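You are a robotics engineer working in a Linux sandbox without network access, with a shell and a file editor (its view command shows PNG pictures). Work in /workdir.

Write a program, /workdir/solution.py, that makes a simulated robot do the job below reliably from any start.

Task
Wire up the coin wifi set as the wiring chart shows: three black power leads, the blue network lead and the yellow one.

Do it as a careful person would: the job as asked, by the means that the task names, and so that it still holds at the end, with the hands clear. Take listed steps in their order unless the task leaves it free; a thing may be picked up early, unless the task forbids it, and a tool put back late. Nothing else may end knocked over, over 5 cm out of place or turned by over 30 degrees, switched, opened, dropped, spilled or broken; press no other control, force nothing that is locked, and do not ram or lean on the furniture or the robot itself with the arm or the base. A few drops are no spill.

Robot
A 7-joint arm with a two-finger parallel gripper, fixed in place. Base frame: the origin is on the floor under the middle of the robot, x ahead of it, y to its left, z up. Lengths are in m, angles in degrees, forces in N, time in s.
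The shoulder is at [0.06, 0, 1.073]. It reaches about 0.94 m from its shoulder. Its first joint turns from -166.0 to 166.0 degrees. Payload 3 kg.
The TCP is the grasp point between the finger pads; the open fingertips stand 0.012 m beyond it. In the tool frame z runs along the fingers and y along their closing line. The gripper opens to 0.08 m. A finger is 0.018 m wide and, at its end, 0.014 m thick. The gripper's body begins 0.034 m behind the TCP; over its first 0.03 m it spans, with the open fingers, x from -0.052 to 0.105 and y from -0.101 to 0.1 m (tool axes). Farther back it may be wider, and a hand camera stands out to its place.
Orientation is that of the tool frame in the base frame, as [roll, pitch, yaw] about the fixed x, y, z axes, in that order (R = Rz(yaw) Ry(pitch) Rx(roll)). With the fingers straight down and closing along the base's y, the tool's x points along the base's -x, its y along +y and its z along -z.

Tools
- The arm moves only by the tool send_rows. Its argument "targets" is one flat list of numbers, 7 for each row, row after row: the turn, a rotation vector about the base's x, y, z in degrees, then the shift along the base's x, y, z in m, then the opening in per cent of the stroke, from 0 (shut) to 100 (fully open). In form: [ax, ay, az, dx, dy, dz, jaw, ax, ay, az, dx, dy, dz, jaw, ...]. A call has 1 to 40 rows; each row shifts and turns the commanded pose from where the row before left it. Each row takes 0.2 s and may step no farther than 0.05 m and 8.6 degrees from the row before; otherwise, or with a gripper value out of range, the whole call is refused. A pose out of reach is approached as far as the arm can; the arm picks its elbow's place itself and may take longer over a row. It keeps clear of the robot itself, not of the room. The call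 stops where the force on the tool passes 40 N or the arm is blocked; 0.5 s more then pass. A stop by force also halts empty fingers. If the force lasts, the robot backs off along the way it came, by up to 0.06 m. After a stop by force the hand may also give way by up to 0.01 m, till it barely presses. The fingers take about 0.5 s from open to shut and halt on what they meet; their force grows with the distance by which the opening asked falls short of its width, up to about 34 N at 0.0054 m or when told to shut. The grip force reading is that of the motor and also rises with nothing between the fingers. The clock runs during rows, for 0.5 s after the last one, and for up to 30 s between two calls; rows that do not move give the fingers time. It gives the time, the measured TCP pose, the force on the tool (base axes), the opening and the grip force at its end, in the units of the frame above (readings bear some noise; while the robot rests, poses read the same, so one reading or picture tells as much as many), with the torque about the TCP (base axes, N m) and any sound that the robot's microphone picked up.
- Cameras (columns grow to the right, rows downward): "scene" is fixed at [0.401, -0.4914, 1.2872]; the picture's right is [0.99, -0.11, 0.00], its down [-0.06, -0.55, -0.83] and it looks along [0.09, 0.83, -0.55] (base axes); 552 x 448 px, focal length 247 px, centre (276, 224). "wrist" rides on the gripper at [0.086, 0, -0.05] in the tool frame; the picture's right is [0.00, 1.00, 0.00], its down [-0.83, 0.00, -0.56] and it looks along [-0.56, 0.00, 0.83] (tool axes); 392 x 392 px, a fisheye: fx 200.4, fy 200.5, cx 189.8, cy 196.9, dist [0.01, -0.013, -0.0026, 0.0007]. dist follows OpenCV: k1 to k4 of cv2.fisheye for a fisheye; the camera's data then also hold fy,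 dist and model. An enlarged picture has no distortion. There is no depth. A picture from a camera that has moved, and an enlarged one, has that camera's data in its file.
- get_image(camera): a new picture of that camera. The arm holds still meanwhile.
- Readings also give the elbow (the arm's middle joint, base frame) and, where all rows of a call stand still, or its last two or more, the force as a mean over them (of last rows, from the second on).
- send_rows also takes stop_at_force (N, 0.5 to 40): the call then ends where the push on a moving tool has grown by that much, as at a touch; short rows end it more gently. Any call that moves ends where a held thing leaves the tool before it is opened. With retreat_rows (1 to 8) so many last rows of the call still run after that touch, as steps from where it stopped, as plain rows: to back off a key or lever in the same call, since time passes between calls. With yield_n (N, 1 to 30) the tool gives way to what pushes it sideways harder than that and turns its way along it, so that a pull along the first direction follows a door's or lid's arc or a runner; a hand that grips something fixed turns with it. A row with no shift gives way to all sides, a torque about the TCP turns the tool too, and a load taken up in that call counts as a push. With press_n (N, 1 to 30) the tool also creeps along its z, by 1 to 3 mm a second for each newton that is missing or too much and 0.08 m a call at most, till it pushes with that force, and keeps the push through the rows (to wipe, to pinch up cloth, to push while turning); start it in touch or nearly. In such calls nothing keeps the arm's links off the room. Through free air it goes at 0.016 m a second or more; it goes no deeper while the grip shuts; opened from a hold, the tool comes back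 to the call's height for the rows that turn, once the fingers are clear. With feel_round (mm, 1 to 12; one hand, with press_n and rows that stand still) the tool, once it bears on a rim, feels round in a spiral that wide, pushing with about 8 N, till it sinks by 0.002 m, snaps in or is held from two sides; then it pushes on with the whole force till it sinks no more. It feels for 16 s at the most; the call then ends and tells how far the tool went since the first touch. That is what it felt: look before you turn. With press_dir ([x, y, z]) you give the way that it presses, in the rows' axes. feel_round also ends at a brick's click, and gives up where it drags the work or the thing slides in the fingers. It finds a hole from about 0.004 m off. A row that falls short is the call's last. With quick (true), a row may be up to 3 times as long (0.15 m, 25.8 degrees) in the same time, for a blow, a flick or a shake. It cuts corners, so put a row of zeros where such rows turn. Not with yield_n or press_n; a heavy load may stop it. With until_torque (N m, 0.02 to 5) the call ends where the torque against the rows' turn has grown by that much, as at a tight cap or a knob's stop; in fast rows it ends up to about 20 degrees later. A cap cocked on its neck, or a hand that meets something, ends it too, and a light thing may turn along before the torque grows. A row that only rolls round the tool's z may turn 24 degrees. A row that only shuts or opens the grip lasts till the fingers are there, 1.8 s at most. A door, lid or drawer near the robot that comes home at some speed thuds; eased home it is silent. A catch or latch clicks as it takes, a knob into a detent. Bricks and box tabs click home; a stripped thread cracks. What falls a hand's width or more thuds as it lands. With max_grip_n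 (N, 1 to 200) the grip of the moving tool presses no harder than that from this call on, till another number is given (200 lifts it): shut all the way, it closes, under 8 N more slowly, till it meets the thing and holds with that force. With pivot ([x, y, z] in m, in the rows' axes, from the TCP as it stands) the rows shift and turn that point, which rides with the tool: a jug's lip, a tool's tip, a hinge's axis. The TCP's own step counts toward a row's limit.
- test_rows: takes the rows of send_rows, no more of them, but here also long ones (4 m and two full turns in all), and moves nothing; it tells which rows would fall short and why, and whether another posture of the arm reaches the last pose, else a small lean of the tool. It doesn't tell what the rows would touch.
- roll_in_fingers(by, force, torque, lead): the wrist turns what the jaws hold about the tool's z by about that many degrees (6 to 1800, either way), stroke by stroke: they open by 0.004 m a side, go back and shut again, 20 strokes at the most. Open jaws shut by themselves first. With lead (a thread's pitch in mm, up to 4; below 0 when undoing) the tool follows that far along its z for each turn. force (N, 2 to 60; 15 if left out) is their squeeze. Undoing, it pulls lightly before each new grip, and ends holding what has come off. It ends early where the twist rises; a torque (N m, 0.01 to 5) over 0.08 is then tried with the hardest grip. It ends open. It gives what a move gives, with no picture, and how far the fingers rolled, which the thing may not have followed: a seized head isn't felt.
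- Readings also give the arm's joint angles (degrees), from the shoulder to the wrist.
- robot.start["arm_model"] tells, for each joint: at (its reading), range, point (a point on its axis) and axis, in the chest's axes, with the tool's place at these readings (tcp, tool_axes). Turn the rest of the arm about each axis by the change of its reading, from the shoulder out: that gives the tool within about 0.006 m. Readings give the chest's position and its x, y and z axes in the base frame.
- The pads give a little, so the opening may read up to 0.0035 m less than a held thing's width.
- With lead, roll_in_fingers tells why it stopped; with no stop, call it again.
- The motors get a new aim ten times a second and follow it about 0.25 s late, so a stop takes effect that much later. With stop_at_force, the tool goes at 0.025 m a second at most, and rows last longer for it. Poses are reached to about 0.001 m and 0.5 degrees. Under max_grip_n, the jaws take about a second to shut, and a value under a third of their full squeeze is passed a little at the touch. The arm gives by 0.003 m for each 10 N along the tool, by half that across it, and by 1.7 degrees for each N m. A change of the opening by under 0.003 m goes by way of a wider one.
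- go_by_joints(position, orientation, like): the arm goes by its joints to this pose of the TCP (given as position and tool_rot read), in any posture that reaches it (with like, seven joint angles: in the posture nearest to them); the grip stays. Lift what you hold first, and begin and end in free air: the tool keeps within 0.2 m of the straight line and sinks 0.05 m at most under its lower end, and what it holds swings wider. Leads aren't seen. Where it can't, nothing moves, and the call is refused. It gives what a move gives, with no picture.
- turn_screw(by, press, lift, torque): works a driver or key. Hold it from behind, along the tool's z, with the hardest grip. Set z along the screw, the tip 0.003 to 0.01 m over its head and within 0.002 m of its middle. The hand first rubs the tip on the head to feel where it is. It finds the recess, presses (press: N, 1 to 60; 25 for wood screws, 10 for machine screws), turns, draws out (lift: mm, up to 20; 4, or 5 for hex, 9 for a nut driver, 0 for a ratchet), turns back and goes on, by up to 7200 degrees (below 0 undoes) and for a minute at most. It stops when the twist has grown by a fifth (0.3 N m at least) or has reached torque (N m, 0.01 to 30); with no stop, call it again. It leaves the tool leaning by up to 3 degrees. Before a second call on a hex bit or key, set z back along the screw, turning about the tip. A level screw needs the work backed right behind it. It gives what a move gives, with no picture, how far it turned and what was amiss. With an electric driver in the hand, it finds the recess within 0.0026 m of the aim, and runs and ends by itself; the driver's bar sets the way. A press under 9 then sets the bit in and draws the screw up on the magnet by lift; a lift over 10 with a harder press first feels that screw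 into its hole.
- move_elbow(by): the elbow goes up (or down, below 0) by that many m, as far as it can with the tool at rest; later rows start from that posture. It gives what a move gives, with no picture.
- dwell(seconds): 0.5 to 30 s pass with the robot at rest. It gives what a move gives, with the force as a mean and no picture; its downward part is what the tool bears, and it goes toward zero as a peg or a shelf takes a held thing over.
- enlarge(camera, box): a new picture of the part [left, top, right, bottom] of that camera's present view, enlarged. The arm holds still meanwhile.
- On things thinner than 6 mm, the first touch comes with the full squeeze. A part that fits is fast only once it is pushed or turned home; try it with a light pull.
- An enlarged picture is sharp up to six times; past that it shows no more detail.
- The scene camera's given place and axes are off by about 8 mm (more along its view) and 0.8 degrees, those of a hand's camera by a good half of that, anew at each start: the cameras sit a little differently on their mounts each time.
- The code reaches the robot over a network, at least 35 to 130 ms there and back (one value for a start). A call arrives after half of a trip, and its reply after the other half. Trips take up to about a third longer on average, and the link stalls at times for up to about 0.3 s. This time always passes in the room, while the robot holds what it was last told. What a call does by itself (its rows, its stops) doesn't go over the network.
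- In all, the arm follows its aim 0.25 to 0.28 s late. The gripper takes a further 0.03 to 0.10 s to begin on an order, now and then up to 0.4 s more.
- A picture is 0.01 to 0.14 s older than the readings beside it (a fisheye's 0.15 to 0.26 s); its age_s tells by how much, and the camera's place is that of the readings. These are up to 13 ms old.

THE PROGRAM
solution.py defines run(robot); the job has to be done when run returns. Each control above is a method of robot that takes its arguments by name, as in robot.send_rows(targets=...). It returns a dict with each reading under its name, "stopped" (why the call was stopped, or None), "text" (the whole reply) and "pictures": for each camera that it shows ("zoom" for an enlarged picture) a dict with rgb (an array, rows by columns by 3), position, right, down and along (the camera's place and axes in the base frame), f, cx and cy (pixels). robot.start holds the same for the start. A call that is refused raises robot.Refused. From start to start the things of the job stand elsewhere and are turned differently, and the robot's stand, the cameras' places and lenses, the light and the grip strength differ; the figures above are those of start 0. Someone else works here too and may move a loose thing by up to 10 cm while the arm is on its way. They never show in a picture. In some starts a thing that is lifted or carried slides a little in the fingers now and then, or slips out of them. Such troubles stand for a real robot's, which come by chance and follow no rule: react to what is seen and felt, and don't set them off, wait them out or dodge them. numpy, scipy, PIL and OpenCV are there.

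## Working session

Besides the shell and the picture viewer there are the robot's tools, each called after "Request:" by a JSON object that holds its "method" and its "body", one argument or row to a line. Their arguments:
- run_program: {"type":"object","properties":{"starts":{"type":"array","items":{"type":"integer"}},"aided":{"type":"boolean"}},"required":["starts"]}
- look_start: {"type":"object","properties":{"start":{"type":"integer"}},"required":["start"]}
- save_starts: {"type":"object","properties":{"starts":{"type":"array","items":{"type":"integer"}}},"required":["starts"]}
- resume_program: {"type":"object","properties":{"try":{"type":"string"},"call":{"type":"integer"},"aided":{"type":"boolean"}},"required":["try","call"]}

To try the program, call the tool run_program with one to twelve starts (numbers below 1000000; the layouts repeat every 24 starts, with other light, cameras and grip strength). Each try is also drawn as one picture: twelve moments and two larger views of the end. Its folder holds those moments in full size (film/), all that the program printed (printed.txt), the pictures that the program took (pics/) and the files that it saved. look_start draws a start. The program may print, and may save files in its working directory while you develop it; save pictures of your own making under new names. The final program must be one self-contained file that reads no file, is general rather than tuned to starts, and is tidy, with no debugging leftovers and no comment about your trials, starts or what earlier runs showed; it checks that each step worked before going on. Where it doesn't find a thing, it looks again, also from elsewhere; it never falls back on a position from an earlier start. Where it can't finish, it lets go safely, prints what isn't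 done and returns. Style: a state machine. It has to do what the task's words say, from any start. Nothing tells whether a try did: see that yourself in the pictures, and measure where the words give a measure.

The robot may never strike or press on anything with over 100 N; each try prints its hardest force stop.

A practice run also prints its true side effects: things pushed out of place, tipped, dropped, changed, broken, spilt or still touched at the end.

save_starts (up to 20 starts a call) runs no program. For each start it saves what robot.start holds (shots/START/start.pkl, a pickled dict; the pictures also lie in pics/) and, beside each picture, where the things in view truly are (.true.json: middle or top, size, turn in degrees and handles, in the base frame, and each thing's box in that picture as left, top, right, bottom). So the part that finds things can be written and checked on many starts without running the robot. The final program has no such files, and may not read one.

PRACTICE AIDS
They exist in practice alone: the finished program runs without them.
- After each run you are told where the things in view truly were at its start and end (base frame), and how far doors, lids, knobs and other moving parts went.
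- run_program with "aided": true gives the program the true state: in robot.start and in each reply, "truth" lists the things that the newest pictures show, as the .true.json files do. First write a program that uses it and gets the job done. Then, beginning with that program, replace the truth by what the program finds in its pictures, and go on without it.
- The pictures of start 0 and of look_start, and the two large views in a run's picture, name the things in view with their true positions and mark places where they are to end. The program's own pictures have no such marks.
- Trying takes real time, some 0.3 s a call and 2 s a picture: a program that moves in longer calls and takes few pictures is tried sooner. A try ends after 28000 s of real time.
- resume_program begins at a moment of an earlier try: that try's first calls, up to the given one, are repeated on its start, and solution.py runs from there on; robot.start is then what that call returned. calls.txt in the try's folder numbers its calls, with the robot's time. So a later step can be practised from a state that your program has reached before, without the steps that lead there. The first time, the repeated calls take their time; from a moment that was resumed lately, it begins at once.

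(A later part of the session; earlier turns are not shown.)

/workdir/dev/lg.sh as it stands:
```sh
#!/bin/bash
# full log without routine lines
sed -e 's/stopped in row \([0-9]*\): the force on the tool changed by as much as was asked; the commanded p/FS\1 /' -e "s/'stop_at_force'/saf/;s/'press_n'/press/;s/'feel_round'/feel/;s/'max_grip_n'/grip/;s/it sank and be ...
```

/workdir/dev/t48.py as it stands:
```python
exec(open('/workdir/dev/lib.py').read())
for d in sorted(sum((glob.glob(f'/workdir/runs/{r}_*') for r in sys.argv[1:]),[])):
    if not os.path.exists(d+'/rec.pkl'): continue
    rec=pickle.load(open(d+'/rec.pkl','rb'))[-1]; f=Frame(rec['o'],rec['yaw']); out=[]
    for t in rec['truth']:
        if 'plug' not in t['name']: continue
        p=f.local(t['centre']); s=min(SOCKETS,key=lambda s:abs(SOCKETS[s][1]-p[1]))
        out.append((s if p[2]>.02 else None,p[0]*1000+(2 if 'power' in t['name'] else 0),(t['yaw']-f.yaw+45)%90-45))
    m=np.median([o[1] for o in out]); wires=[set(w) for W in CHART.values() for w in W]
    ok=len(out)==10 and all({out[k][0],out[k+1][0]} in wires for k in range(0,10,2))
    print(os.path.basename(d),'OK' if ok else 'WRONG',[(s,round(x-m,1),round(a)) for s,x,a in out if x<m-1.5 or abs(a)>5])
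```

View /workdir/v/a.png

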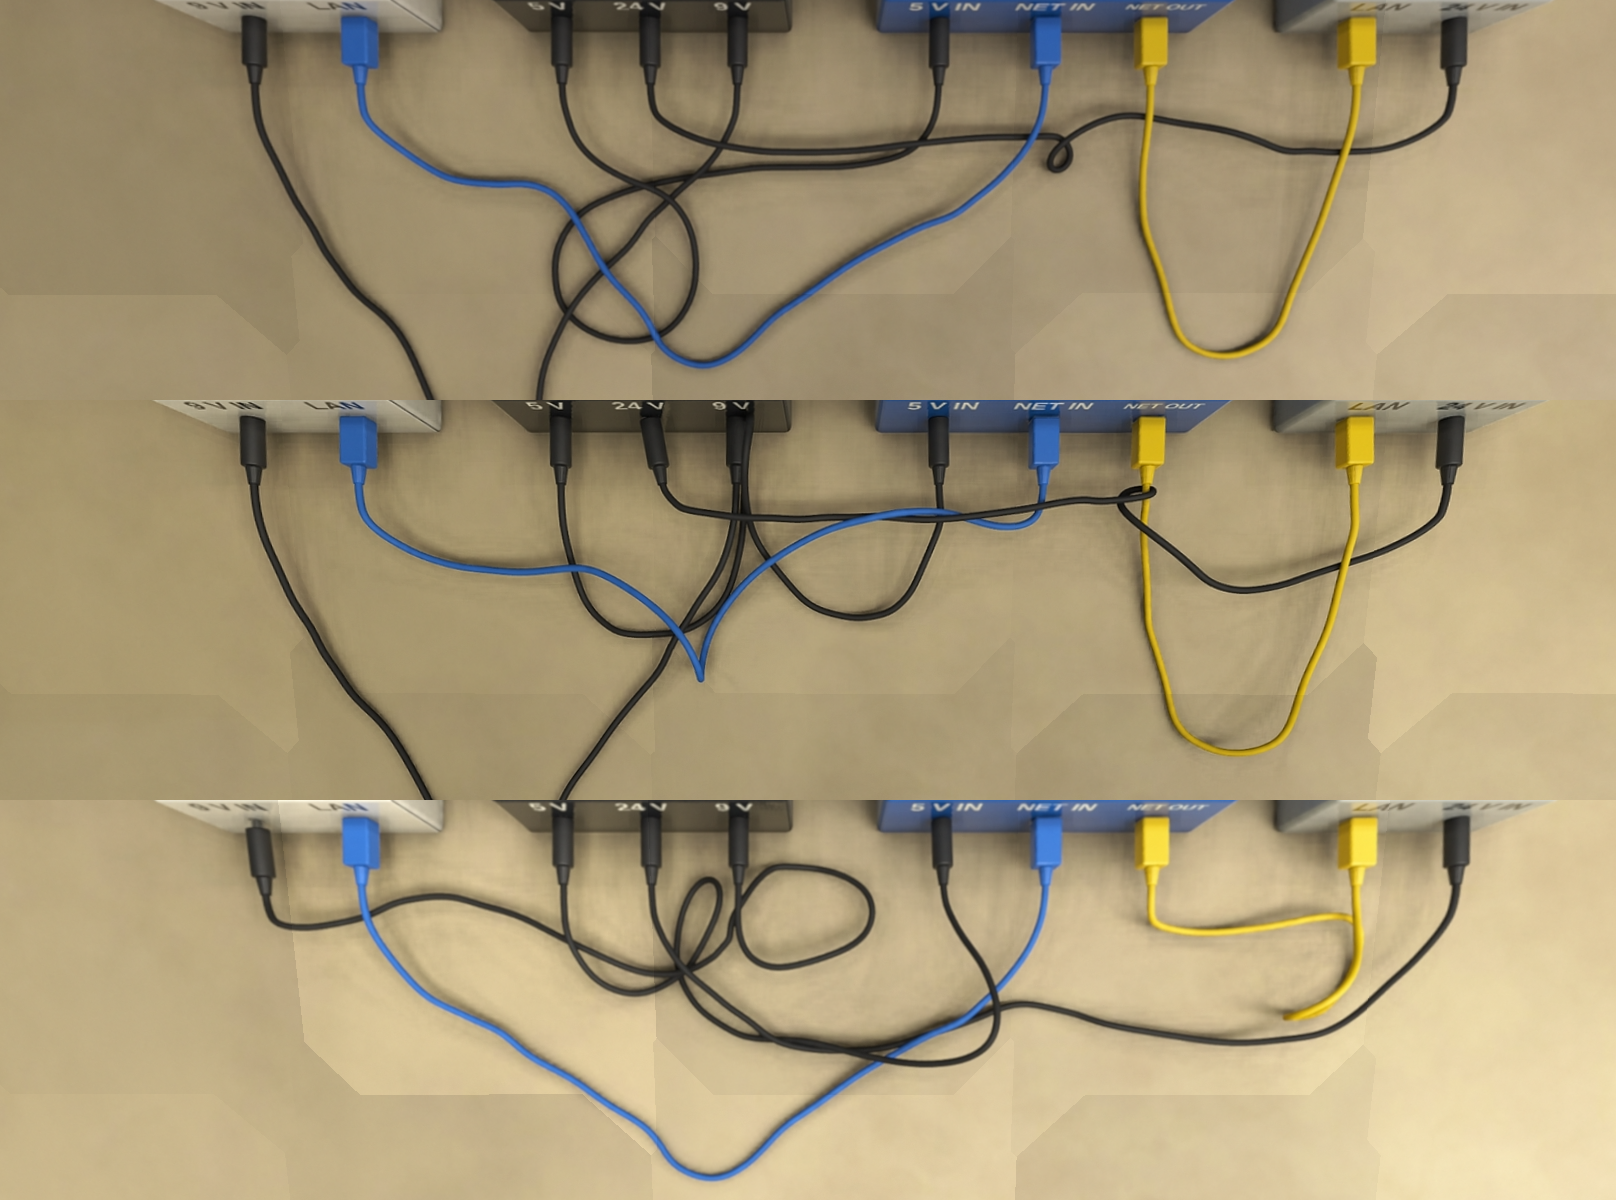

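```bash
cd /workdir && ls && ls old && cp -r src old/src_j && cat dev/build.sh && wc -l src/*.py && cat dev/p_run.py
```

```text
__pycache__
dev
old
pics
runs
shots
solution.py
src
start0
v
src_a
src_b
src_c
src_d
src_e
src_f
src_g
src_h
src_i
#!/bin/bash
cd /workdir; cat src/*.py "$@" > solution.py; python3 -m py_compile solution.py
  120 src/a_base.py
   68 src/b_coarse.py
  130 src/c_arm.py
  111 src/d_sockets.py
  208 src/e_sheet.py
  150 src/f_cables.py
  243 src/g_plan.py
  644 src/h_job.py
 1674 total


import pickle, time, traceback
import ctypes
_c = ctypes.CDLL('libc.so.6'); _c.mallopt(-3, 32 << 20); _c.mallopt(-1, 1 << 30); cv2.setNumThreads(1)
LOG = open('log.txt', 'w')
np.set_printoptions(precision=1, suppress=True, linewidth=170)
def log(*a): print(*a, file=LOG, flush=True)
def mm(p): return np.round(np.asarray(p) * 1000, 1)
def pl(p): return p and f"{p.colour[:3]}({p.p[0]*1000:.0f},{p.p[1]*1000:.0f},{p.yaw:.0f}|{p.score:.2f})"
LAID = []; _pl = plan_landing
def plan_landing(*a): LAID.append(_pl(*a)); return LAID[-1]
class Spy:
    def __init__(self, robot):
        self.r, self.n, self.pics, self.start, self.Refused, self.truth, self.job = robot, 0, 0, robot.start, robot.Refused, robot.start.get('truth'), None
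    def __getattr__(self, name):
        def call(**k):
            before = self.job and np.array(self.job.arm.reply['position']); out = getattr(self.r, name)(**k); self.n += 1
            if name == 'test_rows': log('      ', 'TEST', 'every row is in reach' in out)
            elif name in ('get_image', 'enlarge'):
                self.pics += 1
                if name == 'get_image': self.truth = out.get('truth')
            elif self.job and name == 'send_rows' and not out.get('stopped') and 'press_n' not in k and np.linalg.norm(before + np.reshape(k['targets'], (-1, 7))[:, 3:6].sum(0) - out['position']) > .008:
                log('      ', self.n, 'short', mm(self.job.arm.frame.local(out['position'])), out['tool_rot'], out['joint angles'], out['text'][:200].replace('\n', ' '))
            elif self.job and (out.get('stopped') or out.get('heard') or len(k) > 1):
                f = self.job.arm.frame
                log('      ', self.n, name[:4], {a: b for a, b in k.items() if a not in ('targets', 'press_dir')}, mm(f.local(out['position'])), 'F', np.array(out['contact_force']) @ f.R, out['finger_gap'], str(out.get('stopped') or '')[:90], out.get('heard', ''))
            return out
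        return call
_shed = Job.shed
def shed(job, end): _shed(job, end); log('      SHED', end, mm(job.arm.p), job.arm.angles)
Job.shed = shed
def run(robot):
    spy = Spy(robot); job = spy.job = Job(spy); arm = job.arm; state = job.find_devices; rec = []; t0 = time.time()
    if 'resume' in globals(): state = resume(job) or state
    while state:
        name = state.__name__
        try: state = state()
        except Exception: log(traceback.format_exc()); print('CRASH', name); break
        f = arm.frame; T = [t for t in spy.truth or [] if 'plug' in t['name']]
        note = ''
        if name == 'survey': note = f'{f.o.tolist()} {f.yaw} {arm.mount.tolist()}'
        if name == 'sort_out':
            note = ' '.join(map(pl, job.loose)) + f' | in {list(job.plugged)} margin {np.sort(job.pairing.cost)[1]:.1f}'
            if T:
                def near(p): return min(range(len(T)), key=lambda i: np.linalg.norm(f.local(T[i]['centre']) - p.p))
                bad = [pl(p) for p in job.loose if np.linalg.norm(f.local(T[near(p)]['centre']) - p.p) > .008]
                if bad: note += f' FALSE {bad}'
                if len(T) == 10 and any(p.colour == 'black' for p in job.loose):
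                    if any(a and b and near(a) ^ 1 != near(b) for a, b in job.pairing.pairs()): note += ' MISPAIRED'
                side = [mm(f.local(t['centre'])[:2]).tolist() for t in T if 'net' in t['name'] and t['tilt'] > 86 and t['foot_top_z'][1] - t['foot_top_z'][0] > .0145 and t['centre'][2] < .75]
                if side: note += f' SIDE {side}'
                odd = [(mm(f.local(t['centre'])).tolist(), t['tilt']) for t in T if not -.002 < f.local(t['centre'])[2] < .009 and f.local(t['centre'])[0] < -.016]
                if odd: note += f' RAISED {odd}'
            if len(job.loose) + len(job.plugged) < 10: note += ' MISSING'
            rec.append(dict(pics=spy.pics, call=spy.n, truth=spy.truth, o=f.o, yaw=f.yaw, mount=arm.mount, plugged={s: p.colour for s, p in job.plugged.items()}))
            pickle.dump(rec, open('rec.pkl', 'wb'))
        if name in ('make_way', 'approach'):
            g = job.step.grasp; note = f'{pl(job.step.plug)} -> {job.step.socket} cost {g.cost:.1f} {"BACK" * g.backwards} {f'PITCH {g.angles[1]:.0f} ' * int(g.angles[1] > 0)}roll {g.angles[2]:.0f} z {g.p[2]*1000:.1f}'
        if name == 'pinch': g = job.step.grasp; note = f'{pl(job.step.plug)} s {np.linalg.norm(job.step.line - g.p[:2], axis=1).argmin() * 3 - 48} at {mm(g.p[:2])} gap {arm.gap}'
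        if name in ('straighten',): note = f'at {mm(arm.p)} {arm.angles}'
        if name == 'hoist': note = f'landing {pl(job.step.landing)}'
        if name in ('shift', 'lay_down'): note = f'to {pl(LAID[-1]) if LAID else None} at {mm(arm.p[:2])}'
        if name == 'scan' and job.doubtful: note = str(job.doubtful)
        if name == 'take': note = f'gap {arm.gap} held {None if job.held is None else mm(job.held)}'
        if name == 'carry' and state == job.insert and T:
            w = arm.look(); arm.zoom(w, arm.p + box_edges(-.032, .032, -.01, .01, 0.006, .012) @ arm.R.T)
            T = [t for t in spy.truth if 'plug' in t['name']]
            t = min(T, key=lambda t: np.linalg.norm(f.local(t['centre']) - arm.p)); globals().get('TILT', [0])[0] = t['tilt']; note = f"true held {mm(f.local(t['centre']) - arm.p)} tilt {t['tilt']} pic {spy.pics} j {arm.reply['joint angles']}"
        if name == 'sort_out' and len(rec) > 24 and len(rec[-25]['plugged']) >= len(job.plugged): print('STUCK'); state = None
        if (name, state and state.__name__) not in (('choose', 'make_way'), ('scan', 'sort_out'), ('choose', 'pinch'), ('choose', 'brush')): log(spy.n, f"{arm.reply['clock']:.0f}s/{time.time()-t0:.0f}", name, '>', state and state.__name__, note)
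    print('plugged', len(job.plugged), 'tries', list(job.tries.values()))
```

```bash
cd /workdir && dev/build.sh dev/p_run.py && echo built
```

```text
built
```

Request:
{"method": "run_program", "body": {
  "starts": [57,78,79,80,81,82,83,84,85,86,87,88],
  "aided": true
}}

```text
start 57: the program ran to its end; ended at 1055 s after 734 calls; force stops 0; side effects: none; picture: runs/046_start57/film.png
truly, at the start (base frame, m): power lead middle [0.161, 0.632, 0.742]; power plug middle [0.279, 0.521, 0.746], turned -126.0 degrees; power plug middle [0.302, 0.553, 0.746], turned -127.0 degrees; power lead middle [0.383, 0.203, 0.742]; power plug middle [0.299, 0.341, 0.746], turned 25.0 degrees; power plug middle [0.335, 0.357, 0.746], turned 25.0 degrees; power lead middle [0.108, 0.498, 0.742]; power plug middle [0.193, 0.36, 0.746], turned -141.0 degrees; power plug middle [0.224, 0.385, 0.746], turned -141.0 degrees; blue network lead middle [0.255, 0.587, 0.744]; blue network plug middle [0.286, 0.437, 0.746], turned -162.0 degrees; blue network plug middle [0.324, 0.45, 0.746], turned -162.0 degrees; yellow network lead middle [0.475, 0.313, 0.743]; yellow network plug middle [0.397, 0.396, 0.746], turned 33.0 degrees; yellow network plug middle [0.431, 0.418, 0.746], turned 33.0 degrees
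truly, at the end (base frame, m): power lead middle [0.191, 0.571, 0.755]; power plug middle [0.149, 0.764, 0.767], turned -43.0 degrees; power plug middle [0.344, 0.57, 0.766], turned 135.0 degrees; power lead middle [0.403, 0.372, 0.75]; power plug middle [0.308, 0.605, 0.767], turned -44.0 degrees; power plug middle [0.632, 0.282, 0.766], turned -46.0 degrees; power lead middle [0.242, 0.457, 0.75]; power plug middle [0.425, 0.489, 0.766], turned -45.0 degrees; power plug middle [0.273, 0.641, 0.766], turned -45.0 degrees; blue network lead middle [0.285, 0.542, 0.76]; blue network plug middle [0.192, 0.723, 0.766], turned -45.0 degrees; blue network plug middle [0.469, 0.447, 0.766], turned -45.0 degrees; yellow network lead middle [0.474, 0.29, 0.753]; yellow network plug middle [0.511, 0.405, 0.766], turned -45.0 degrees; yellow network plug middle [0.594, 0.323, 0.766], turned -45.0 degrees
plugged 10 tries [2, 4, 2, 4, 2]

start 78: the program ran to its end; ended at 672 s after 555 calls; force stops 0; side effects: none; picture: runs/046_start78/film.png
truly, at the start (base frame, m): power lead middle [0.329, 0.663, 0.742]; power plug middle [0.409, 0.533, 0.746], turned -157.0 degrees; power plug middle [0.446, 0.548, 0.746], turned -157.0 degrees; power lead middle [0.653, 0.274, 0.742]; power plug middle [0.526, 0.373, 0.746], turned 45.0 degrees; power plug middle [0.554, 0.401, 0.746], turned 45.0 degrees; power lead middle [0.218, 0.54, 0.742]; power plug middle [0.309, 0.414, 0.746], turned -149.0 degrees; power plug middle [0.344, 0.435, 0.746], turned -149.0 degrees; blue network lead middle [0.205, 0.664, 0.742]; blue network plug middle [0.288, 0.528, 0.746], turned -141.0 degrees; blue network plug middle [0.319, 0.553, 0.746], turned -141.0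 degrees; yellow network lead middle [0.602, 0.407, 0.743]; yellow network plug middle [0.508, 0.472, 0.746], turned 45.0 degrees; yellow network plug middle [0.536, 0.5, 0.746], turned 45.0 degrees
truly, at the end (base frame, m): power lead middle [0.355, 0.513, 0.748]; power plug middle [0.379, 0.676, 0.766], turned -45.0 degrees; power plug middle [0.531, 0.524, 0.766], turned -45.0 degrees; power lead middle [0.512, 0.417, 0.751]; power plug middle [0.414, 0.641, 0.766], turned -45.0 degrees; power plug middle [0.738, 0.317, 0.766], turned -46.0 degrees; power lead middle [0.259, 0.594, 0.748]; power plug middle [0.45, 0.606, 0.766], turned -45.0 degrees; power plug middle [0.255, 0.8, 0.766], turned -45.0 degrees; blue network lead middle [0.351, 0.556, 0.757]; blue network plug middle [0.574, 0.483, 0.765], turned 134.0 degrees; blue network plug middle [0.299, 0.759, 0.765], turned -45.0 degrees; yellow network lead middle [0.609, 0.338, 0.754]; yellow network plug middle [0.617, 0.441, 0.765], turned 135.0 degrees; yellow network plug middle [0.7, 0.358, 0.766], turned -45.0 degrees
plugged 10 tries [2, 2, 3, 3, 2]

start 79: the program ran to its end; ended at 673 s after 526 calls; force stops 0; side effects: none; picture: runs/046_start79/film.png
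truly, at the start (base frame, m): power lead middle [0.143, 0.647, 0.744]; power plug middle [0.243, 0.526, 0.746], turned -143.0 degrees; power plug middle [0.275, 0.55, 0.746], turned -143.0 degrees; power lead middle [0.377, 0.293, 0.744]; power plug middle [0.221, 0.351, 0.746], turned 58.0 degrees; power plug middle [0.244, 0.372, 0.746], turned 69.0 degrees; power lead middle [-0.047, 0.552, 0.742]; power plug middle [0.067, 0.438, 0.746], turned -128.0 degrees; power plug middle [0.092, 0.47, 0.746], turned -128.0 degrees; blue network lead middle [0.118, 0.609, 0.742]; blue network plug middle [0.188, 0.467, 0.746], turned -146.0 degrees; blue network plug middle [0.222, 0.489, 0.746], turned -146.0 degrees; yellow network lead middle [0.343, 0.332, 0.743]; yellow network plug middle [0.276, 0.421, 0.746], turned 22.0 degrees; yellow network plug middle [0.312, 0.446, 0.746], turned 29.0 degrees
truly, at the end (base frame, m): power lead middle [0.247, 0.453, 0.751]; power plug middle [0.202, 0.641, 0.766], turned -45.0 degrees; power plug middle [0.355, 0.488, 0.766], turned -43.0 degrees; power lead middle [0.352, 0.396, 0.753]; power plug middle [0.561, 0.282, 0.766], turned -46.0 degrees; power plug middle [0.238, 0.605, 0.766], turned -42.0 degrees; power lead middle [0.07, 0.57, 0.749]; power plug middle [0.273, 0.57, 0.766], turned -45.0 degrees; power plug middle [0.078, 0.764, 0.766], turned -45.0 degrees; blue network lead middle [0.202, 0.529, 0.753]; blue network plug middle [0.122, 0.723, 0.766], turned -45.0 degrees; blue network plug middle [0.398, 0.448, 0.766], turned -46.0 degrees; yellow network lead middle [0.398, 0.297, 0.753]; yellow network plug middle [0.44, 0.405, 0.766], turned -45.0 degrees; yellow network plug middle [0.523, 0.322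, 0.766], turned -45.0 degrees
plugged 10 tries [4, 2, 2, 2, 2]

start 80: the program ran to its end; ended at 734 s after 561 calls; force stops 0; side effects: none; picture: runs/046_start80/film.png
truly, at the start (base frame, m): power lead middle [0.56, 0.326, 0.742]; power plug middle [0.523, 0.169, 0.746], turned 174.0 degrees; power plug middle [0.563, 0.165, 0.746], turned 174.0 degrees; power lead middle [0.53, -0.206, 0.742]; power plug middle [0.436, -0.074, 0.746], turned 30.0 degrees; power plug middle [0.459, -0.062, 0.746], turned 29.0 degrees; power lead middle [0.488, 0.179, 0.745]; power plug middle [0.407, 0.042, 0.746], turned 158.0 degrees; power plug middle [0.445, 0.027, 0.746], turned 158.0 degrees; blue network lead middle [0.399, 0.317, 0.742]; blue network plug middle [0.418, 0.16, 0.746], turned -166.0 degrees; blue network plug middle [0.457, 0.169, 0.746], turned -166.0 degrees; yellow network lead middle [0.539, -0.079, 0.743]; yellow network plug middle [0.513, 0.031, 0.746], turned 4.0 degrees; yellow network plug middle [0.553, 0.035, 0.746], turned 3.0 degrees
truly, at the end (base frame, m): power lead middle [0.52, 0.253, 0.755]; power plug middle [0.596, 0.385, 0.766], turned 90.0 degrees; power plug middle [0.596, 0.11, 0.765], turned -91.0 degrees; power lead middle [0.55, -0.084, 0.779]; power plug middle [0.596, 0.158, 0.766], turned 94.0 degrees; power plug middle [0.595, -0.298, 0.767], turned -90.0 degrees; power lead middle [0.521, 0.165, 0.75]; power plug middle [0.595, -0.005, 0.766], turned -89.0 degrees; power plug middle [0.596, 0.21, 0.766], turned -90.0 degrees; blue network lead middle [0.482, 0.129, 0.75]; blue network plug middle [0.598, -0.065, 0.766], turned -90.0 degrees; blue network plug middle [0.598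, 0.325, 0.766], turned -90.0 degrees; yellow network lead middle [0.586, -0.224, 0.772]; yellow network plug middle [0.598, -0.242, 0.765], turned -91.0 degrees; yellow network plug middle [0.598, -0.125, 0.766], turned -90.0 degrees
plugged 10 tries [7, 2, 2, 2, 2]

start 81: the program ran to its end; ended at 1054 s after 728 calls; force stops 0; side effects: none; picture: runs/046_start81/film.png
truly, at the start (base frame, m): power lead middle [0.161, 0.632, 0.742]; power plug middle [0.279, 0.521, 0.746], turned -126.0 degrees; power plug middle [0.302, 0.553, 0.746], turned -127.0 degrees; power lead middle [0.383, 0.203, 0.742]; power plug middle [0.299, 0.341, 0.746], turned 25.0 degrees; power plug middle [0.335, 0.357, 0.746], turned 25.0 degrees; power lead middle [0.108, 0.498, 0.742]; power plug middle [0.193, 0.36, 0.746], turned -141.0 degrees; power plug middle [0.224, 0.385, 0.746], turned -141.0 degrees; blue network lead middle [0.255, 0.587, 0.744]; blue network plug middle [0.286, 0.437, 0.746], turned -162.0 degrees; blue network plug middle [0.324, 0.45, 0.746], turned -162.0 degrees; yellow network lead middle [0.475, 0.313, 0.743]; yellow network plug middle [0.397, 0.396, 0.746], turned 33.0 degrees; yellow network plug middle [0.431, 0.418, 0.746], turned 33.0 degrees
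truly, at the end (base frame, m): power lead middle [0.171, 0.547, 0.75]; power plug middle [0.344, 0.57, 0.766], turned -45.0 degrees; power plug middle [0.149, 0.764, 0.765], turned -45.0 degrees; power lead middle [0.403, 0.375, 0.747]; power plug middle [0.308, 0.605, 0.766], turned -44.0 degrees; power plug middle [0.632, 0.282, 0.766], turned -45.0 degrees; power lead middle [0.249, 0.474, 0.751]; power plug middle [0.273, 0.641, 0.766], turned -45.0 degrees; power plug middle [0.425, 0.489, 0.766], turned -46.0 degrees; blue network lead middle [0.299, 0.51, 0.761]; blue network plug middle [0.193, 0.722, 0.766], turned 138.0 degrees; blue network plug middle [0.469, 0.448, 0.766], turned 135.0 degrees; yellow network lead middle [0.489, 0.33, 0.756]; yellow network plug middle [0.594, 0.323, 0.766], turned -45.0 degrees; yellow network plug middle [0.51, 0.405, 0.767], turned -46.0 degrees
plugged 10 tries [2, 5, 3, 5, 2]

start 82: the program ran to its end; ended at 1385 s after 1138 calls; force stops 0; side effects: none; picture: runs/046_start82/film.png
truly, at the start (base frame, m): power lead middle [0.261, 0.566, 0.743]; power plug middle [0.387, 0.467, 0.746], turned -121.0 degrees; power plug middle [0.41, 0.5, 0.746], turned -121.0 degrees; power lead middle [0.426, 0.289, 0.744]; power plug middle [0.293, 0.38, 0.746], turned 47.0 degrees; power plug middle [0.32, 0.412, 0.746], turned 50.0 degrees; power lead middle [0.113, 0.374, 0.697]; power plug middle [0.243, 0.301, 0.746], turned 69.0 degrees; power plug middle [0.247, 0.34, 0.746], turned 75.0 degrees; blue network lead middle [0.135, 0.614, 0.743]; blue network plug middle [0.219, 0.477, 0.746], turned -142.0 degrees; blue network plug middle [0.245, 0.503, 0.746], turned -137.0 degrees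; yellow network lead middle [0.478, 0.273, 0.744]; yellow network plug middle [0.422, 0.378, 0.746], turned 13.0 degrees; yellow network plug middle [0.467, 0.38, 0.746], turned 29.0 degrees
truly, at the end (base frame, m): power lead middle [0.176, 0.543, 0.754]; power plug middle [0.184, 0.729, 0.766], turned -45.0 degrees; power plug middle [0.379, 0.535, 0.765], turned 142.0 degrees; power lead middle [0.458, 0.348, 0.759]; power plug middle [0.666, 0.246, 0.766], turned -48.0 degrees; power plug middle [0.343, 0.568, 0.766], turned -41.0 degrees; power lead middle [0.393, 0.422, 0.76]; power plug middle [0.309, 0.605, 0.766], turned 136.0 degrees; power plug middle [0.459, 0.451, 0.766], turned -43.0 degrees; blue network lead middle [0.343, 0.476, 0.762]; blue network plug middle [0.504, 0.411, 0.766], turned -43.0 degrees; blue network plug middle [0.228, 0.688, 0.766], turned -43.0 degrees; yellow network lead middle [0.486, 0.294, 0.762]; yellow network plug middle [0.333, 0.284, 0.749], turned 168.0 degrees; yellow network plug middle [0.627, 0.288, 0.766], turned 129.0 degrees
Not done: the yellow lead from timer NET OUT to aerial LAN.
plugged 9 tries [3, 2, 3, 2, 20]

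start 83: the program ran to its end; ended at 611 s after 506 calls; force stops 0; side effects: none; picture: runs/046_start83/film.png
truly, at the start (base frame, m): power lead middle [0.137, 0.555, 0.746]; power plug middle [0.267, 0.464, 0.746], turned 52.0 degrees; power plug middle [0.288, 0.5, 0.746], turned 68.0 degrees; power lead middle [0.442, 0.249, 0.742]; power plug middle [0.348, 0.381, 0.746], turned 29.0 degrees; power plug middle [0.383, 0.4, 0.746], turned 29.0 degrees; power lead middle [0.204, 0.378, 0.742]; power plug middle [0.312, 0.276, 0.746], turned -148.0 degrees; power plug middle [0.346, 0.297, 0.746], turned -148.0 degrees; blue network lead middle [0.081, 0.568, 0.743]; blue network plug middle [0.166, 0.43, 0.746], turned -141.0 degrees; blue network plug middle [0.176, 0.45, 0.746], turned -141.0 degrees; yellow network lead middle [0.488, 0.212, 0.744]; yellow network plug middle [0.409, 0.294, 0.746], turned 34.0 degrees; yellow network plug middle [0.443, 0.316, 0.746], turned 34.0 degrees
truly, at the end (base frame, m): power lead middle [0.214, 0.518, 0.757]; power plug middle [0.379, 0.464, 0.766], turned 135.0 degrees; power plug middle [0.185, 0.658, 0.766], turned 135.0 degrees; power lead middle [0.442, 0.274, 0.752]; power plug middle [0.344, 0.499, 0.766], turned -44.0 degrees; power plug middle [0.667, 0.176, 0.766], turned -45.0 degrees; power lead middle [0.29, 0.343, 0.751]; power plug middle [0.46, 0.383, 0.766], turned -45.0 degrees; power plug middle [0.308, 0.535, 0.766], turned -45.0 degrees; blue network lead middle [0.292, 0.408, 0.769]; blue network plug middle [0.504, 0.342, 0.766], turned -45.0 degrees; blue network plug middle [0.228, 0.617, 0.766], turned 135.0 degrees; yellow network lead middle [0.508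, 0.184, 0.75]; yellow network plug middle [0.546, 0.299, 0.765], turned -45.0 degrees; yellow network plug middle [0.629, 0.216, 0.765], turned -45.0 degrees
plugged 10 tries [2, 2, 2, 3, 2]

start 84: the program ran to its end; ended at 763 s after 601 calls; force stops 0; side effects: none; picture: runs/046_start84/film.png
truly, at the start (base frame, m): power lead middle [0.159, 0.653, 0.742]; power plug middle [0.282, 0.549, 0.746], turned -121.0 degrees; power plug middle [0.305, 0.582, 0.746], turned -119.0 degrees; power lead middle [0.33, 0.28, 0.742]; power plug middle [0.23, 0.406, 0.746], turned 31.0 degrees; power plug middle [0.264, 0.427, 0.746], turned 31.0 degrees; power lead middle [0.018, 0.505, 0.732]; power plug middle [0.14, 0.4, 0.746], turned -120.0 degrees; power plug middle [0.161, 0.435, 0.746], turned -121.0 degrees; blue network lead middle [0.064, 0.622, 0.742]; blue network plug middle [0.177, 0.508, 0.746], turned -131.0 degrees; blue network plug middle [0.197, 0.543, 0.746], turned -123.0 degrees; yellow network lead middle [0.403, 0.387, 0.743]; yellow network plug middle [0.333, 0.476, 0.746], turned 28.0 degrees; yellow network plug middle [0.368, 0.495, 0.746], turned 28.0 degrees
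truly, at the end (base frame, m): power lead middle [0.23, 0.532, 0.748]; power plug middle [0.237, 0.676, 0.766], turned -46.0 degrees; power plug middle [0.39, 0.524, 0.766], turned -44.0 degrees; power lead middle [0.376, 0.422, 0.751]; power plug middle [0.597, 0.317, 0.765], turned -46.0 degrees; power plug middle [0.273, 0.641, 0.765], turned -45.0 degrees; power lead middle [0.127, 0.624, 0.751]; power plug middle [0.114, 0.8, 0.766], turned -42.0 degrees; power plug middle [0.308, 0.606, 0.766], turned -46.0 degrees; blue network lead middle [0.216, 0.542, 0.751]; blue network plug middle [0.433, 0.483, 0.766], turned -45.0 degrees; blue network plug middle [0.158, 0.759, 0.766], turned -45.0 degrees; yellow network lead middle [0.438, 0.325, 0.753]; yellow network plug middle [0.476, 0.44, 0.767], turned -45.0 degrees; yellow network plug middle [0.558, 0.358, 0.766], turned -45.0 degrees
plugged 10 tries [2, 2, 3, 3, 3]

start 85: the program ran to its end; ended at 846 s after 625 calls; force stops 0; side effects: none; picture: runs/046_start85/film.png
truly, at the start (base frame, m): power lead middle [0.25, 0.675, 0.742]; power plug middle [0.315, 0.527, 0.746], turned -149.0 degrees; power plug middle [0.35, 0.548, 0.746], turned -149.0 degrees; power lead middle [0.527, 0.338, 0.742]; power plug middle [0.367, 0.365, 0.746], turned 66.0 degrees; power plug middle [0.377, 0.38, 0.746], turned 87.0 degrees; power lead middle [0.136, 0.471, 0.742]; power plug middle [0.258, 0.365, 0.746], turned -124.0 degrees; power plug middle [0.28, 0.399, 0.746], turned -124.0 degrees; blue network lead middle [0.207, 0.57, 0.742]; blue network plug middle [0.294, 0.438, 0.746], turned -139.0 degrees; blue network plug middle [0.325, 0.464, 0.746], turned -139.0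 degrees; yellow network lead middle [0.529, 0.411, 0.743]; yellow network plug middle [0.468, 0.472, 0.746], turned 24.0 degrees; yellow network plug middle [0.42, 0.47, 0.746], turned 67.0 degrees
truly, at the end (base frame, m): power lead middle [0.377, 0.456, 0.749]; power plug middle [0.379, 0.605, 0.766], turned -45.0 degrees; power plug middle [0.531, 0.453, 0.766], turned -44.0 degrees; power lead middle [0.514, 0.35, 0.75]; power plug middle [0.414, 0.57, 0.766], turned 135.0 degrees; power plug middle [0.738, 0.247, 0.766], turned -45.0 degrees; power lead middle [0.263, 0.538, 0.749]; power plug middle [0.255, 0.729, 0.766], turned -44.0 degrees; power plug middle [0.45, 0.535, 0.766], turned -45.0 degrees; blue network lead middle [0.357, 0.482, 0.752]; blue network plug middle [0.299, 0.688, 0.765], turned -44.0 degrees; blue network plug middle [0.575, 0.413, 0.766], turned -45.0 degrees; yellow network lead middle [0.583, 0.309, 0.756]; yellow network plug middle [0.7, 0.287, 0.766], turned 135.0 degrees; yellow network plug middle [0.617, 0.37, 0.766], turned -46.0 degrees
plugged 10 tries [4, 2, 2, 3, 3]

start 86: the program ran to its end; ended at 607 s after 506 calls; force stops 0; side effects: none; picture: runs/046_start86/film.png
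truly, at the start (base frame, m): power lead middle [0.348, 0.641, 0.743]; power plug middle [0.445, 0.512, 0.746], turned -137.0 degrees; power plug middle [0.476, 0.54, 0.746], turned -135.0 degrees; power lead middle [0.451, 0.277, 0.742]; power plug middle [0.336, 0.391, 0.746], turned 38.0 degrees; power plug middle [0.368, 0.415, 0.746], turned 38.0 degrees; power lead middle [0.116, 0.638, 0.742]; power plug middle [0.204, 0.502, 0.746], turned -140.0 degrees; power plug middle [0.235, 0.528, 0.746], turned -140.0 degrees; blue network lead middle [0.296, 0.653, 0.744]; blue network plug middle [0.318, 0.499, 0.746], turned -163.0 degrees; blue network plug middle [0.362, 0.505, 0.746], turned -159.0 degrees; yellow network lead middle [0.625, 0.395, 0.743]; yellow network plug middle [0.523, 0.445, 0.746], turned 53.0 degrees; yellow network plug middle [0.547, 0.477, 0.746], turned 53.0 degrees
truly, at the end (base frame, m): power lead middle [0.359, 0.516, 0.749]; power plug middle [0.379, 0.676, 0.766], turned -45.0 degrees; power plug middle [0.531, 0.524, 0.766], turned -45.0 degrees; power lead middle [0.507, 0.41, 0.75]; power plug middle [0.414, 0.641, 0.766], turned -45.0 degrees; power plug middle [0.738, 0.317, 0.766], turned -45.0 degrees; power lead middle [0.245, 0.608, 0.749]; power plug middle [0.449, 0.606, 0.766], turned -46.0 degrees; power plug middle [0.255, 0.8, 0.766], turned -45.0 degrees; blue network lead middle [0.37, 0.554, 0.754]; blue network plug middle [0.299, 0.759, 0.766], turned -45.0 degrees; blue network plug middle [0.575, 0.483, 0.766], turned -45.0 degrees; yellow network lead middle [0.58, 0.325, 0.752]; yellow network plug middle [0.617, 0.441, 0.766], turned -45.0 degrees; yellow network plug middle [0.7, 0.358, 0.766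], turned -45.0 degrees
plugged 10 tries [2, 2, 2, 3, 2]

start 87: the program ran to its end; ended at 845 s after 626 calls; force stops 0; side effects: none; picture: runs/046_start87/film.png
truly, at the start (base frame, m): power lead middle [0.25, 0.595, 0.742]; power plug middle [0.357, 0.475, 0.746], turned -131.0 degrees; power plug middle [0.384, 0.505, 0.746], turned -131.0 degrees; power lead middle [0.45, 0.298, 0.742]; power plug middle [0.311, 0.356, 0.746], turned 81.0 degrees; power plug middle [0.318, 0.395, 0.746], turned 81.0 degrees; power lead middle [-0.009, 0.568, 0.743]; power plug middle [0.101, 0.454, 0.746], turned -130.0 degrees; power plug middle [0.126, 0.481, 0.746], turned -116.0 degrees; blue network lead middle [0.02, 0.622, 0.743]; blue network plug middle [0.155, 0.544, 0.746], turned -122.0 degrees; blue network plug middle [0.173, 0.579, 0.746], turned -108.0 degrees; yellow network lead middle [0.506, 0.361, 0.743]; yellow network plug middle [0.396, 0.391, 0.746], turned 65.0 degrees; yellow network plug middle [0.413, 0.427, 0.746], turned 65.0 degrees
truly, at the end (base frame, m): power lead middle [0.282, 0.467, 0.747]; power plug middle [0.273, 0.641, 0.765], turned -46.0 degrees; power plug middle [0.425, 0.489, 0.766], turned -45.0 degrees; power lead middle [0.42, 0.393, 0.755]; power plug middle [0.632, 0.282, 0.766], turned -46.0 degrees; power plug middle [0.309, 0.605, 0.766], turned -44.0 degrees; power lead middle [0.159, 0.566, 0.749]; power plug middle [0.344, 0.57, 0.766], turned -45.0 degrees; power plug middle [0.149, 0.764, 0.766], turned -45.0 degrees; blue network lead middle [0.239, 0.513, 0.751]; blue network plug middle [0.468, 0.448, 0.765], turned -46.0 degrees; blue network plug middle [0.193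, 0.723, 0.766], turned -45.0 degrees; yellow network lead middle [0.537, 0.301, 0.753]; yellow network plug middle [0.511, 0.405, 0.765], turned 135.0 degrees; yellow network plug middle [0.594, 0.322, 0.767], turned -45.0 degrees
plugged 10 tries [4, 2, 2, 4, 3]

start 88: the program ran to its end; ended at 578 s after 491 calls; force stops 0; side effects: none; picture: runs/046_start88/film.png
truly, at the start (base frame, m): power lead middle [0.136, 0.722, 0.742]; power plug middle [0.196, 0.572, 0.746], turned -151.0 degrees; power plug middle [0.231, 0.592, 0.746], turned -151.0 degrees; power lead middle [0.458, 0.218, 0.742]; power plug middle [0.352, 0.34, 0.746], turned 34.0 degrees; power plug middle [0.385, 0.362, 0.746], turned 34.0 degrees; power lead middle [0.174, 0.547, 0.745]; power plug middle [0.308, 0.46, 0.746], turned -114.0 degrees; power plug middle [0.324, 0.497, 0.746], turned -114.0 degrees; blue network lead middle [0.08, 0.562, 0.742]; blue network plug middle [0.207, 0.468, 0.746], turned -119.0 degrees; blue network plug middle [0.227, 0.503, 0.746], turned -119.0 degrees; yellow network lead middle [0.481, 0.318, 0.743]; yellow network plug middle [0.417, 0.412, 0.746], turned 24.0 degrees; yellow network plug middle [0.453, 0.429, 0.746], turned 24.0 degrees
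truly, at the end (base frame, m): power lead middle [0.173, 0.635, 0.75]; power plug middle [0.344, 0.57, 0.766], turned -46.0 degrees; power plug middle [0.15, 0.764, 0.766], turned -44.0 degrees; power lead middle [0.402, 0.372, 0.75]; power plug middle [0.309, 0.605, 0.766], turned -45.0 degrees; power plug middle [0.632, 0.282, 0.766], turned -45.0 degrees; power lead middle [0.226, 0.54, 0.75]; power plug middle [0.425, 0.489, 0.766], turned -45.0 degrees; power plug middle [0.273, 0.641, 0.766], turned -45.0 degrees; blue network lead middle [0.248, 0.504, 0.751]; blue network plug middle [0.469, 0.447, 0.767], turned -45.0 degrees; blue network plug middle [0.193, 0.723, 0.766], turned -45.0 degrees; yellow network lead middle [0.474, 0.29, 0.751]; yellow network plug middle [0.511, 0.405, 0.766], turned -45.0 degrees; yellow network plug middle [0.594, 0.322, 0.766], turned -45.0 degrees
plugged 10 tries [2, 2, 2, 3, 2]
```

```bash
cd /workdir && python3 dev/t48.py 046; cat dev/sl.sh; dev/sl.sh 046_start82 | cut -c1-330 | tail -150
```

```text
046_start57 OK []
046_start78 OK []
046_start79 OK []
046_start80 OK []
046_start81 OK []
046_start82 WRONG [('hub 9 V', np.float64(1.4), 7), (None, np.float64(-210.7), 33), ('aerial LAN', np.float64(-0.0), -6)]
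046_start83 OK []
046_start84 OK []
046_start85 OK []
046_start86 OK []
046_start87 OK []
046_start88 OK []
#!/bin/bash
# short log: states only, plus unusual calls
for d in /workdir/runs/$1*; do echo "== $(basename $d)"; /workdir/dev/lg.sh $(basename $d) | python3 -c "
import sys,re
for l in sys.stdin:
    l=l.rstrip()
    if l.startswith('   '):
        if re.search(r'SHED|feel|pop|thud|limit|blocked|left|short|crack',l): print('   ',l.strip()[:170])
        continue
    if re.search(r'find_devices > survey|survey > scan|take > carry|finish|> leave_in|leave_in > scan',l): continue
    m=re.match(r'(\d+) (\S+) sort_out > choose (.*?) ?margin (\S+)(.*)',l)
    if m:
        if m[5].strip() or float(m[4])<8 and 'bla' in m[3]: print(m[1],'scan','margin',m[4],m[5])
        continue
    m=re.match(r'(\d+) \S+ carry > insert true held (\[.*?\]) tilt (\d+)',l)
    if m:
        h=[float(x) for x in m[2][1:-1].split()]
        if abs(int(m[3])-90)>5 or abs(h[1])>1 or not -1.5<h[0]<4.5: print(m[1],'held',h,m[3])
        continue
    if 'carry > insert' in l: continue
    print(re.sub(r' \d+s/\d+','',l).replace('approach > take ','').replace(' roll 0 z 13.2','')[:200])
"; tail -1 $d/log.txt | cut -c1-30; done
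== 046_start82
48 bla(-275,107,-67|0.77) -> hub 5 V cost 0.0  roll 0 z 13.6
96 pinch > shift bla(-205,109,-83|0.80) s 18 at [-210.7  154.5] gap 0.0026
102 shift > scan to bla(-240,80,-94|-0.54) at [-236.6  121.7]
120 bla(-239,78,-96|0.80) -> timer 5 V cost 0.0  roll 0 z 13.6
158 bla(-55,122,-77|0.85) -> modem 9 V cost 2.6  roll 8 z 16.8
166 take > hoist gap 0.0103 held [  1.7   0.  -10.5]
173 hoist > carry landing bla(-230,60,-103|-5.00)
203 bla(-278,162,-114|0.65) -> hub 9 V cost 2.9  roll 0 z 16.6
    SHED 1 [-276.6  164.3  119.4] [-74.9   0.2  -0.2]
252 bla(-183,126,93|0.52) -> aerial 24 V cost 2.2  roll 0 z 16.6
    SHED -1 [-183.8  124.7  120. ] [92.8 -0.1  0. ]
305 pinch > shift bla(-136,130,95|0.78) s 36 at [-130.8   66.6] gap 0.0035
311 shift > scan to bla(-200,90,105|-0.65) at [-185.2   32. ]
328 bla(-196,95,111|0.81) -> hub 24 V cost 0.0  roll 0 z 13.6
362 scan margin 13.6  SIDE [[-9.9, 53.7], [-17.7, 7.8]] MISSING
366 blu(-112,141,-99|0.90) -> modem LAN cost 2.2  roll 0 z 16.6
    SHED 1 [-112.7  143.3  120.1] [-83.4  -0.    0. ]
406 scan > check_socket ['hub 5 V']
    414 send {press: 18, feel: 4} [-17.5 276.3  33.3] F [-2.   0.8 -0.2] 0.0109 stopped in row 10: sank
414 check_socket > try_hold
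432 scan margin 13.6  SIDE [[-9.9, 53.7], [-17.7, 7.8]] MISSING
436 blu(-198,223,-85|0.96) -> timer NET IN cost 0.0  roll 0 z 13.6
    SHED 1 [-198.6  225.8  119. ] [-71.3  -0.4  -0.1]
    462 send {press: 18, feel: 4} [-13.6   0.8  35.8] F [-0.5 -0.2 -0.6] 0.0144 stopped in row 10: sank  snap
481 scan margin 13.6  SIDE [[-9.9, 53.7], [-17.7, 9.2]] MISSING
481 choose > scan
494 scan margin 13.6  SIDE [[-9.9, 53.7], [-17.7, 9.2]] MISSING
494 choose > scan
507 scan margin 13.6  FALSE ['yel(-13,42,76|0.32)'] SIDE [[-9.9, 53.7], [-17.7, 9.2]]
519 pinch > scan yel(-19,8,67|0.32) s 120 at [-132.3  -48.2] gap 0.0797
536 pinch > choose yel(-23,12,25|0.56) s 39 at [-79.9 -20.3] gap 0.0135
546 pinch > shift yel(-15,57,77|0.33) s 96 at [-69.3 -44.9] gap 0.0033
554 shift > scan to yel(-160,70,112|-3.90) at [-114.5  -40.3]
    555 send {} [-94.4 120.7 366.7] F [0.4 0.1 0.7] 0.0794  thud
567 scan margin 13.6  FALSE ['yel(-84,65,116|0.79)'] RAISED [([-89.1, 70.7, 17.3], 70)]
571 yel(-30,118,51|1.03) -> timer NET OUT cost 4.0  roll -12 z 18.5
    SHED 1 [-100.4  117.7  120.5] [50.6  0.2  0.1]
585 take > hoist gap 0.0137 held [  1.8   0.  -13. ]
588 hoist > lay_down landing yel(-130,-310,-88|-1.22)
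593 lay_down > scan to yel(-200,90,115|-0.47) at [-200.6   89.7]
606 scan margin 13.6  RAISED [([-208.6, 102.6, 10.3], 77), ([-118.8, 72.2, 12.3], 73)]
610 yel(-118,72,64|0.64) -> timer NET OUT cost 3.7  roll 0 z 16.6
616 take > give_up gap 0.0229 held [  1.8   0.  -13. ]
619 give_up > scan
632 scan margin 13.6  FALSE ['yel(-119,70,93|0.66)'] RAISED [([-206.5, 109.0, 11.3], 68), ([-118.8, 76.4, 12.3], 70)]
636 yel(-206,108,144|0.91) -> aerial LAN cost 0.0  roll 0 z 13.6
    SHED 1 [-205.1  107.5  119.4] [144.2  -0.   -0.1]
660 held [2.9, 0.5, -2.5] 67
    662 send {press: 18, feel: 4} [ -22.2 -175.2   37.9] F [-2.6  1.2  1.2] 0.0142 stopped in row 10: sank
    663 send {press: 18, feel: 7} [ -21.7 -174.7   39.2] F [-3.5 -0.4  0.5] 0.0142 stopped in row 10: sank
663 insert > withdraw
664 withdraw > carry
669 held [2.7, 0.1, -1.5] 82
    671 send {press: 18, feel: 4} [ -20.2 -174.7   30.5] F [-0.9  0.4  0. ] 0.0142 stopped in row 10: sank
    672 send {press: 18, feel: 7} [ -19.9 -174.9   31.6] F [-2.5  0.3 -0.9] 0.0142 stopped in row 10: sank
672 insert > withdraw
673 withdraw > lay_down
678 lay_down > scan to yel(-140,-170,-116|-0.84) at [-140.1 -170.1]
691 scan margin 13.6  FALSE ['yel(-119,61,90|0.81)'] SIDE [[-136.6, -174.6]] RAISED [([-119.5, 64.4, 15.3], 64)]
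695 yel(-137,-175,-61|0.81) -> aerial LAN cost 0.0  roll 0 z 13.6
703 take > give_up gap 0.0113 held [ 3.3  0.  -5.6]
706 give_up > scan
719 scan margin 13.6  FALSE ['yel(-119,61,90|0.78)'] SIDE [[-133.8, -174.6]] RAISED [([-119.5, 64.4, 15.3], 64)]
723 yel(-119,65,84|0.78) -> timer NET OUT cost 2.9  roll 0 z 16.6
731 take > give_up gap 0.0184 held [ 3.3  0.  -5.6]
734 give_up > scan
747 scan margin 13.6  FALSE ['yel(-119,61,89|0.73)'] SIDE [[-134.5, -173.9]] RAISED [([-119.5, 64.4, 15.3], 65)]
751 yel(-134,-175,-60|0.75) -> aerial LAN cost 0.0  roll 0 z 13.6
759 take > hoist gap 0.0111 held [ 2.4  0.  -7.4]
762 hoist > lay_down landing yel(-220,100,106|-1.52)
767 lay_down > scan to yel(-210,-180,-82|-0.25) at [-209.6 -181.1]
780 scan margin 13.6  SIDE [[-209.4, -183.8]] RAISED [([-149.2, 47.4, 11.3], 75)]
784 yel(-148,47,111|0.90) -> timer NET OUT cost 3.7  roll 0 z 16.6
793 take > give_up gap 0.0114 held [ 2.4  0.  -7.4]
796 give_up > scan
809 scan margin 13.6  SIDE [[-210.1, -184.5]] RAISED [([-149.2, 47.4, 11.3], 77)]
813 yel(-211,-184,-66|0.88) -> aerial LAN cost 0.0  roll 0 z 13.6
822 take > give_up gap 0.0114 held [ 2.4  0.  -7.4]
825 give_up > scan
839 scan margin 13.6  SIDE [[-212.3, -185.2]] RAISED [([-150.6, 46.0, 11.3], 76)]
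843 yel(-213,-185,-66|0.87) -> aerial LAN cost 0.0  roll 0 z 13.6
853 take > hoist gap 0.0113 held [ 2.1  0.  -7. ]
856 hoist > lay_down landing yel(-210,110,104|-1.40)
861 lay_down > scan to yel(-130,-200,-49|-0.60) at [-129.7 -200.5]
874 scan margin 13.6  SIDE [[-128.1, -208.6]] RAISED [([-157.0, 42.5, 12.3], 72)]
878 yel(-129,-210,-29|0.93) -> aerial LAN cost 0.0  roll 0 z 13.6
886 take > give_up gap 0.0115 held [ 2.1  0.  -7. ]
889 give_up > scan
902 scan margin 13.6  SIDE [[-128.8, -212.1]] RAISED [([-157.0, 42.5, 12.3], 72)]
906 yel(-157,42,117|0.93) -> timer NET OUT cost 3.1  roll 0 z 16.6
912 take > give_up gap 0.0111 held [ 2.1  0.  -7. ]
915 give_up > scan
928 scan margin 13.6  SIDE [[-129.6, -212.8]] RAISED [([-158.4, 43.9, 10.3], 77)]
932 yel(-158,43,119|0.86) -> timer NET OUT cost 2.4  roll 0 z 16.6
    SHED 1 [-159.3   45.2  118.8] [118.6   0.3  -0.2]
943 take > hoist gap 0.0111 held [ -0.9   0.  -10.9]
946 hoist > lay_down landing yel(-130,-310,-88|-1.22)
952 lay_down > scan to yel(-210,20,134|-0.26) at [-211.9   20.7]
965 scan > check_socket ['aerial 24 V']
    973 send {press: 18, feel: 4} [ -14.4 -232.    32.2] F [-1.1  1.4 -0.4] 0.0106 stopped in row 10: sank
973 check_socket > try_hold
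991 scan margin 13.6  RAISED [([-207.2, 17.8, 11.3], 77)]
995 yel(-207,16,114|0.88) -> aerial LAN cost 0.0  roll 0 z 13.6
1002 take > give_up gap 0.0179 held [ 4.  0. -7.]
1005 give_up > scan
1018 scan margin 13.6  RAISED [([-207.9, 17.0, 11.3], 77)]
1022 pinch > choose yel(-207,13,110|0.89) s 18 at [-180.2   -8.4] gap 0.0139
1026 yel(-208,16,115|0.89) -> aerial LAN cost 0.0  roll 0 z 13.6
1036 take > hoist gap 0.0175 held [ 2.4  0.  -8.2]
1039 hoist > lay_down landing yel(-210,110,104|-1.40)
1044 lay_down > scan to yel(-240,-30,126|-1.09) at [-240.  -31.]
1062 yel(-215,-5,97|0.95) -> aerial LAN cost 0.0  roll 0 z 13.6
1081 held [5.8, -0.0, -7.8] 91
1100 scan margin 13.6  SIDE [[-111.1, -136.4]]
1104 yel(-110,-138,129|0.68) -> timer NET OUT cost 1.9  roll 0 z 14.4
    SHED 1 [-108.4 -138.5  119.9] [129.6   0.3  -0.4]
1118 take > straighten gap 0.0112 held [ 2.   0.  -8.6]
1120 straighten > lay_down at [-202.3   80.8   50.3] [122.4  -0.    0.3]
1125 lay_down > scan to yel(-240,50,132|-0.20) at [-240.7   50.5]
1138 scan margin 13.6  RAISED [([-16.3, 60.1, 25.3], 89)]
1138 1384s/1663 finish > None 
```

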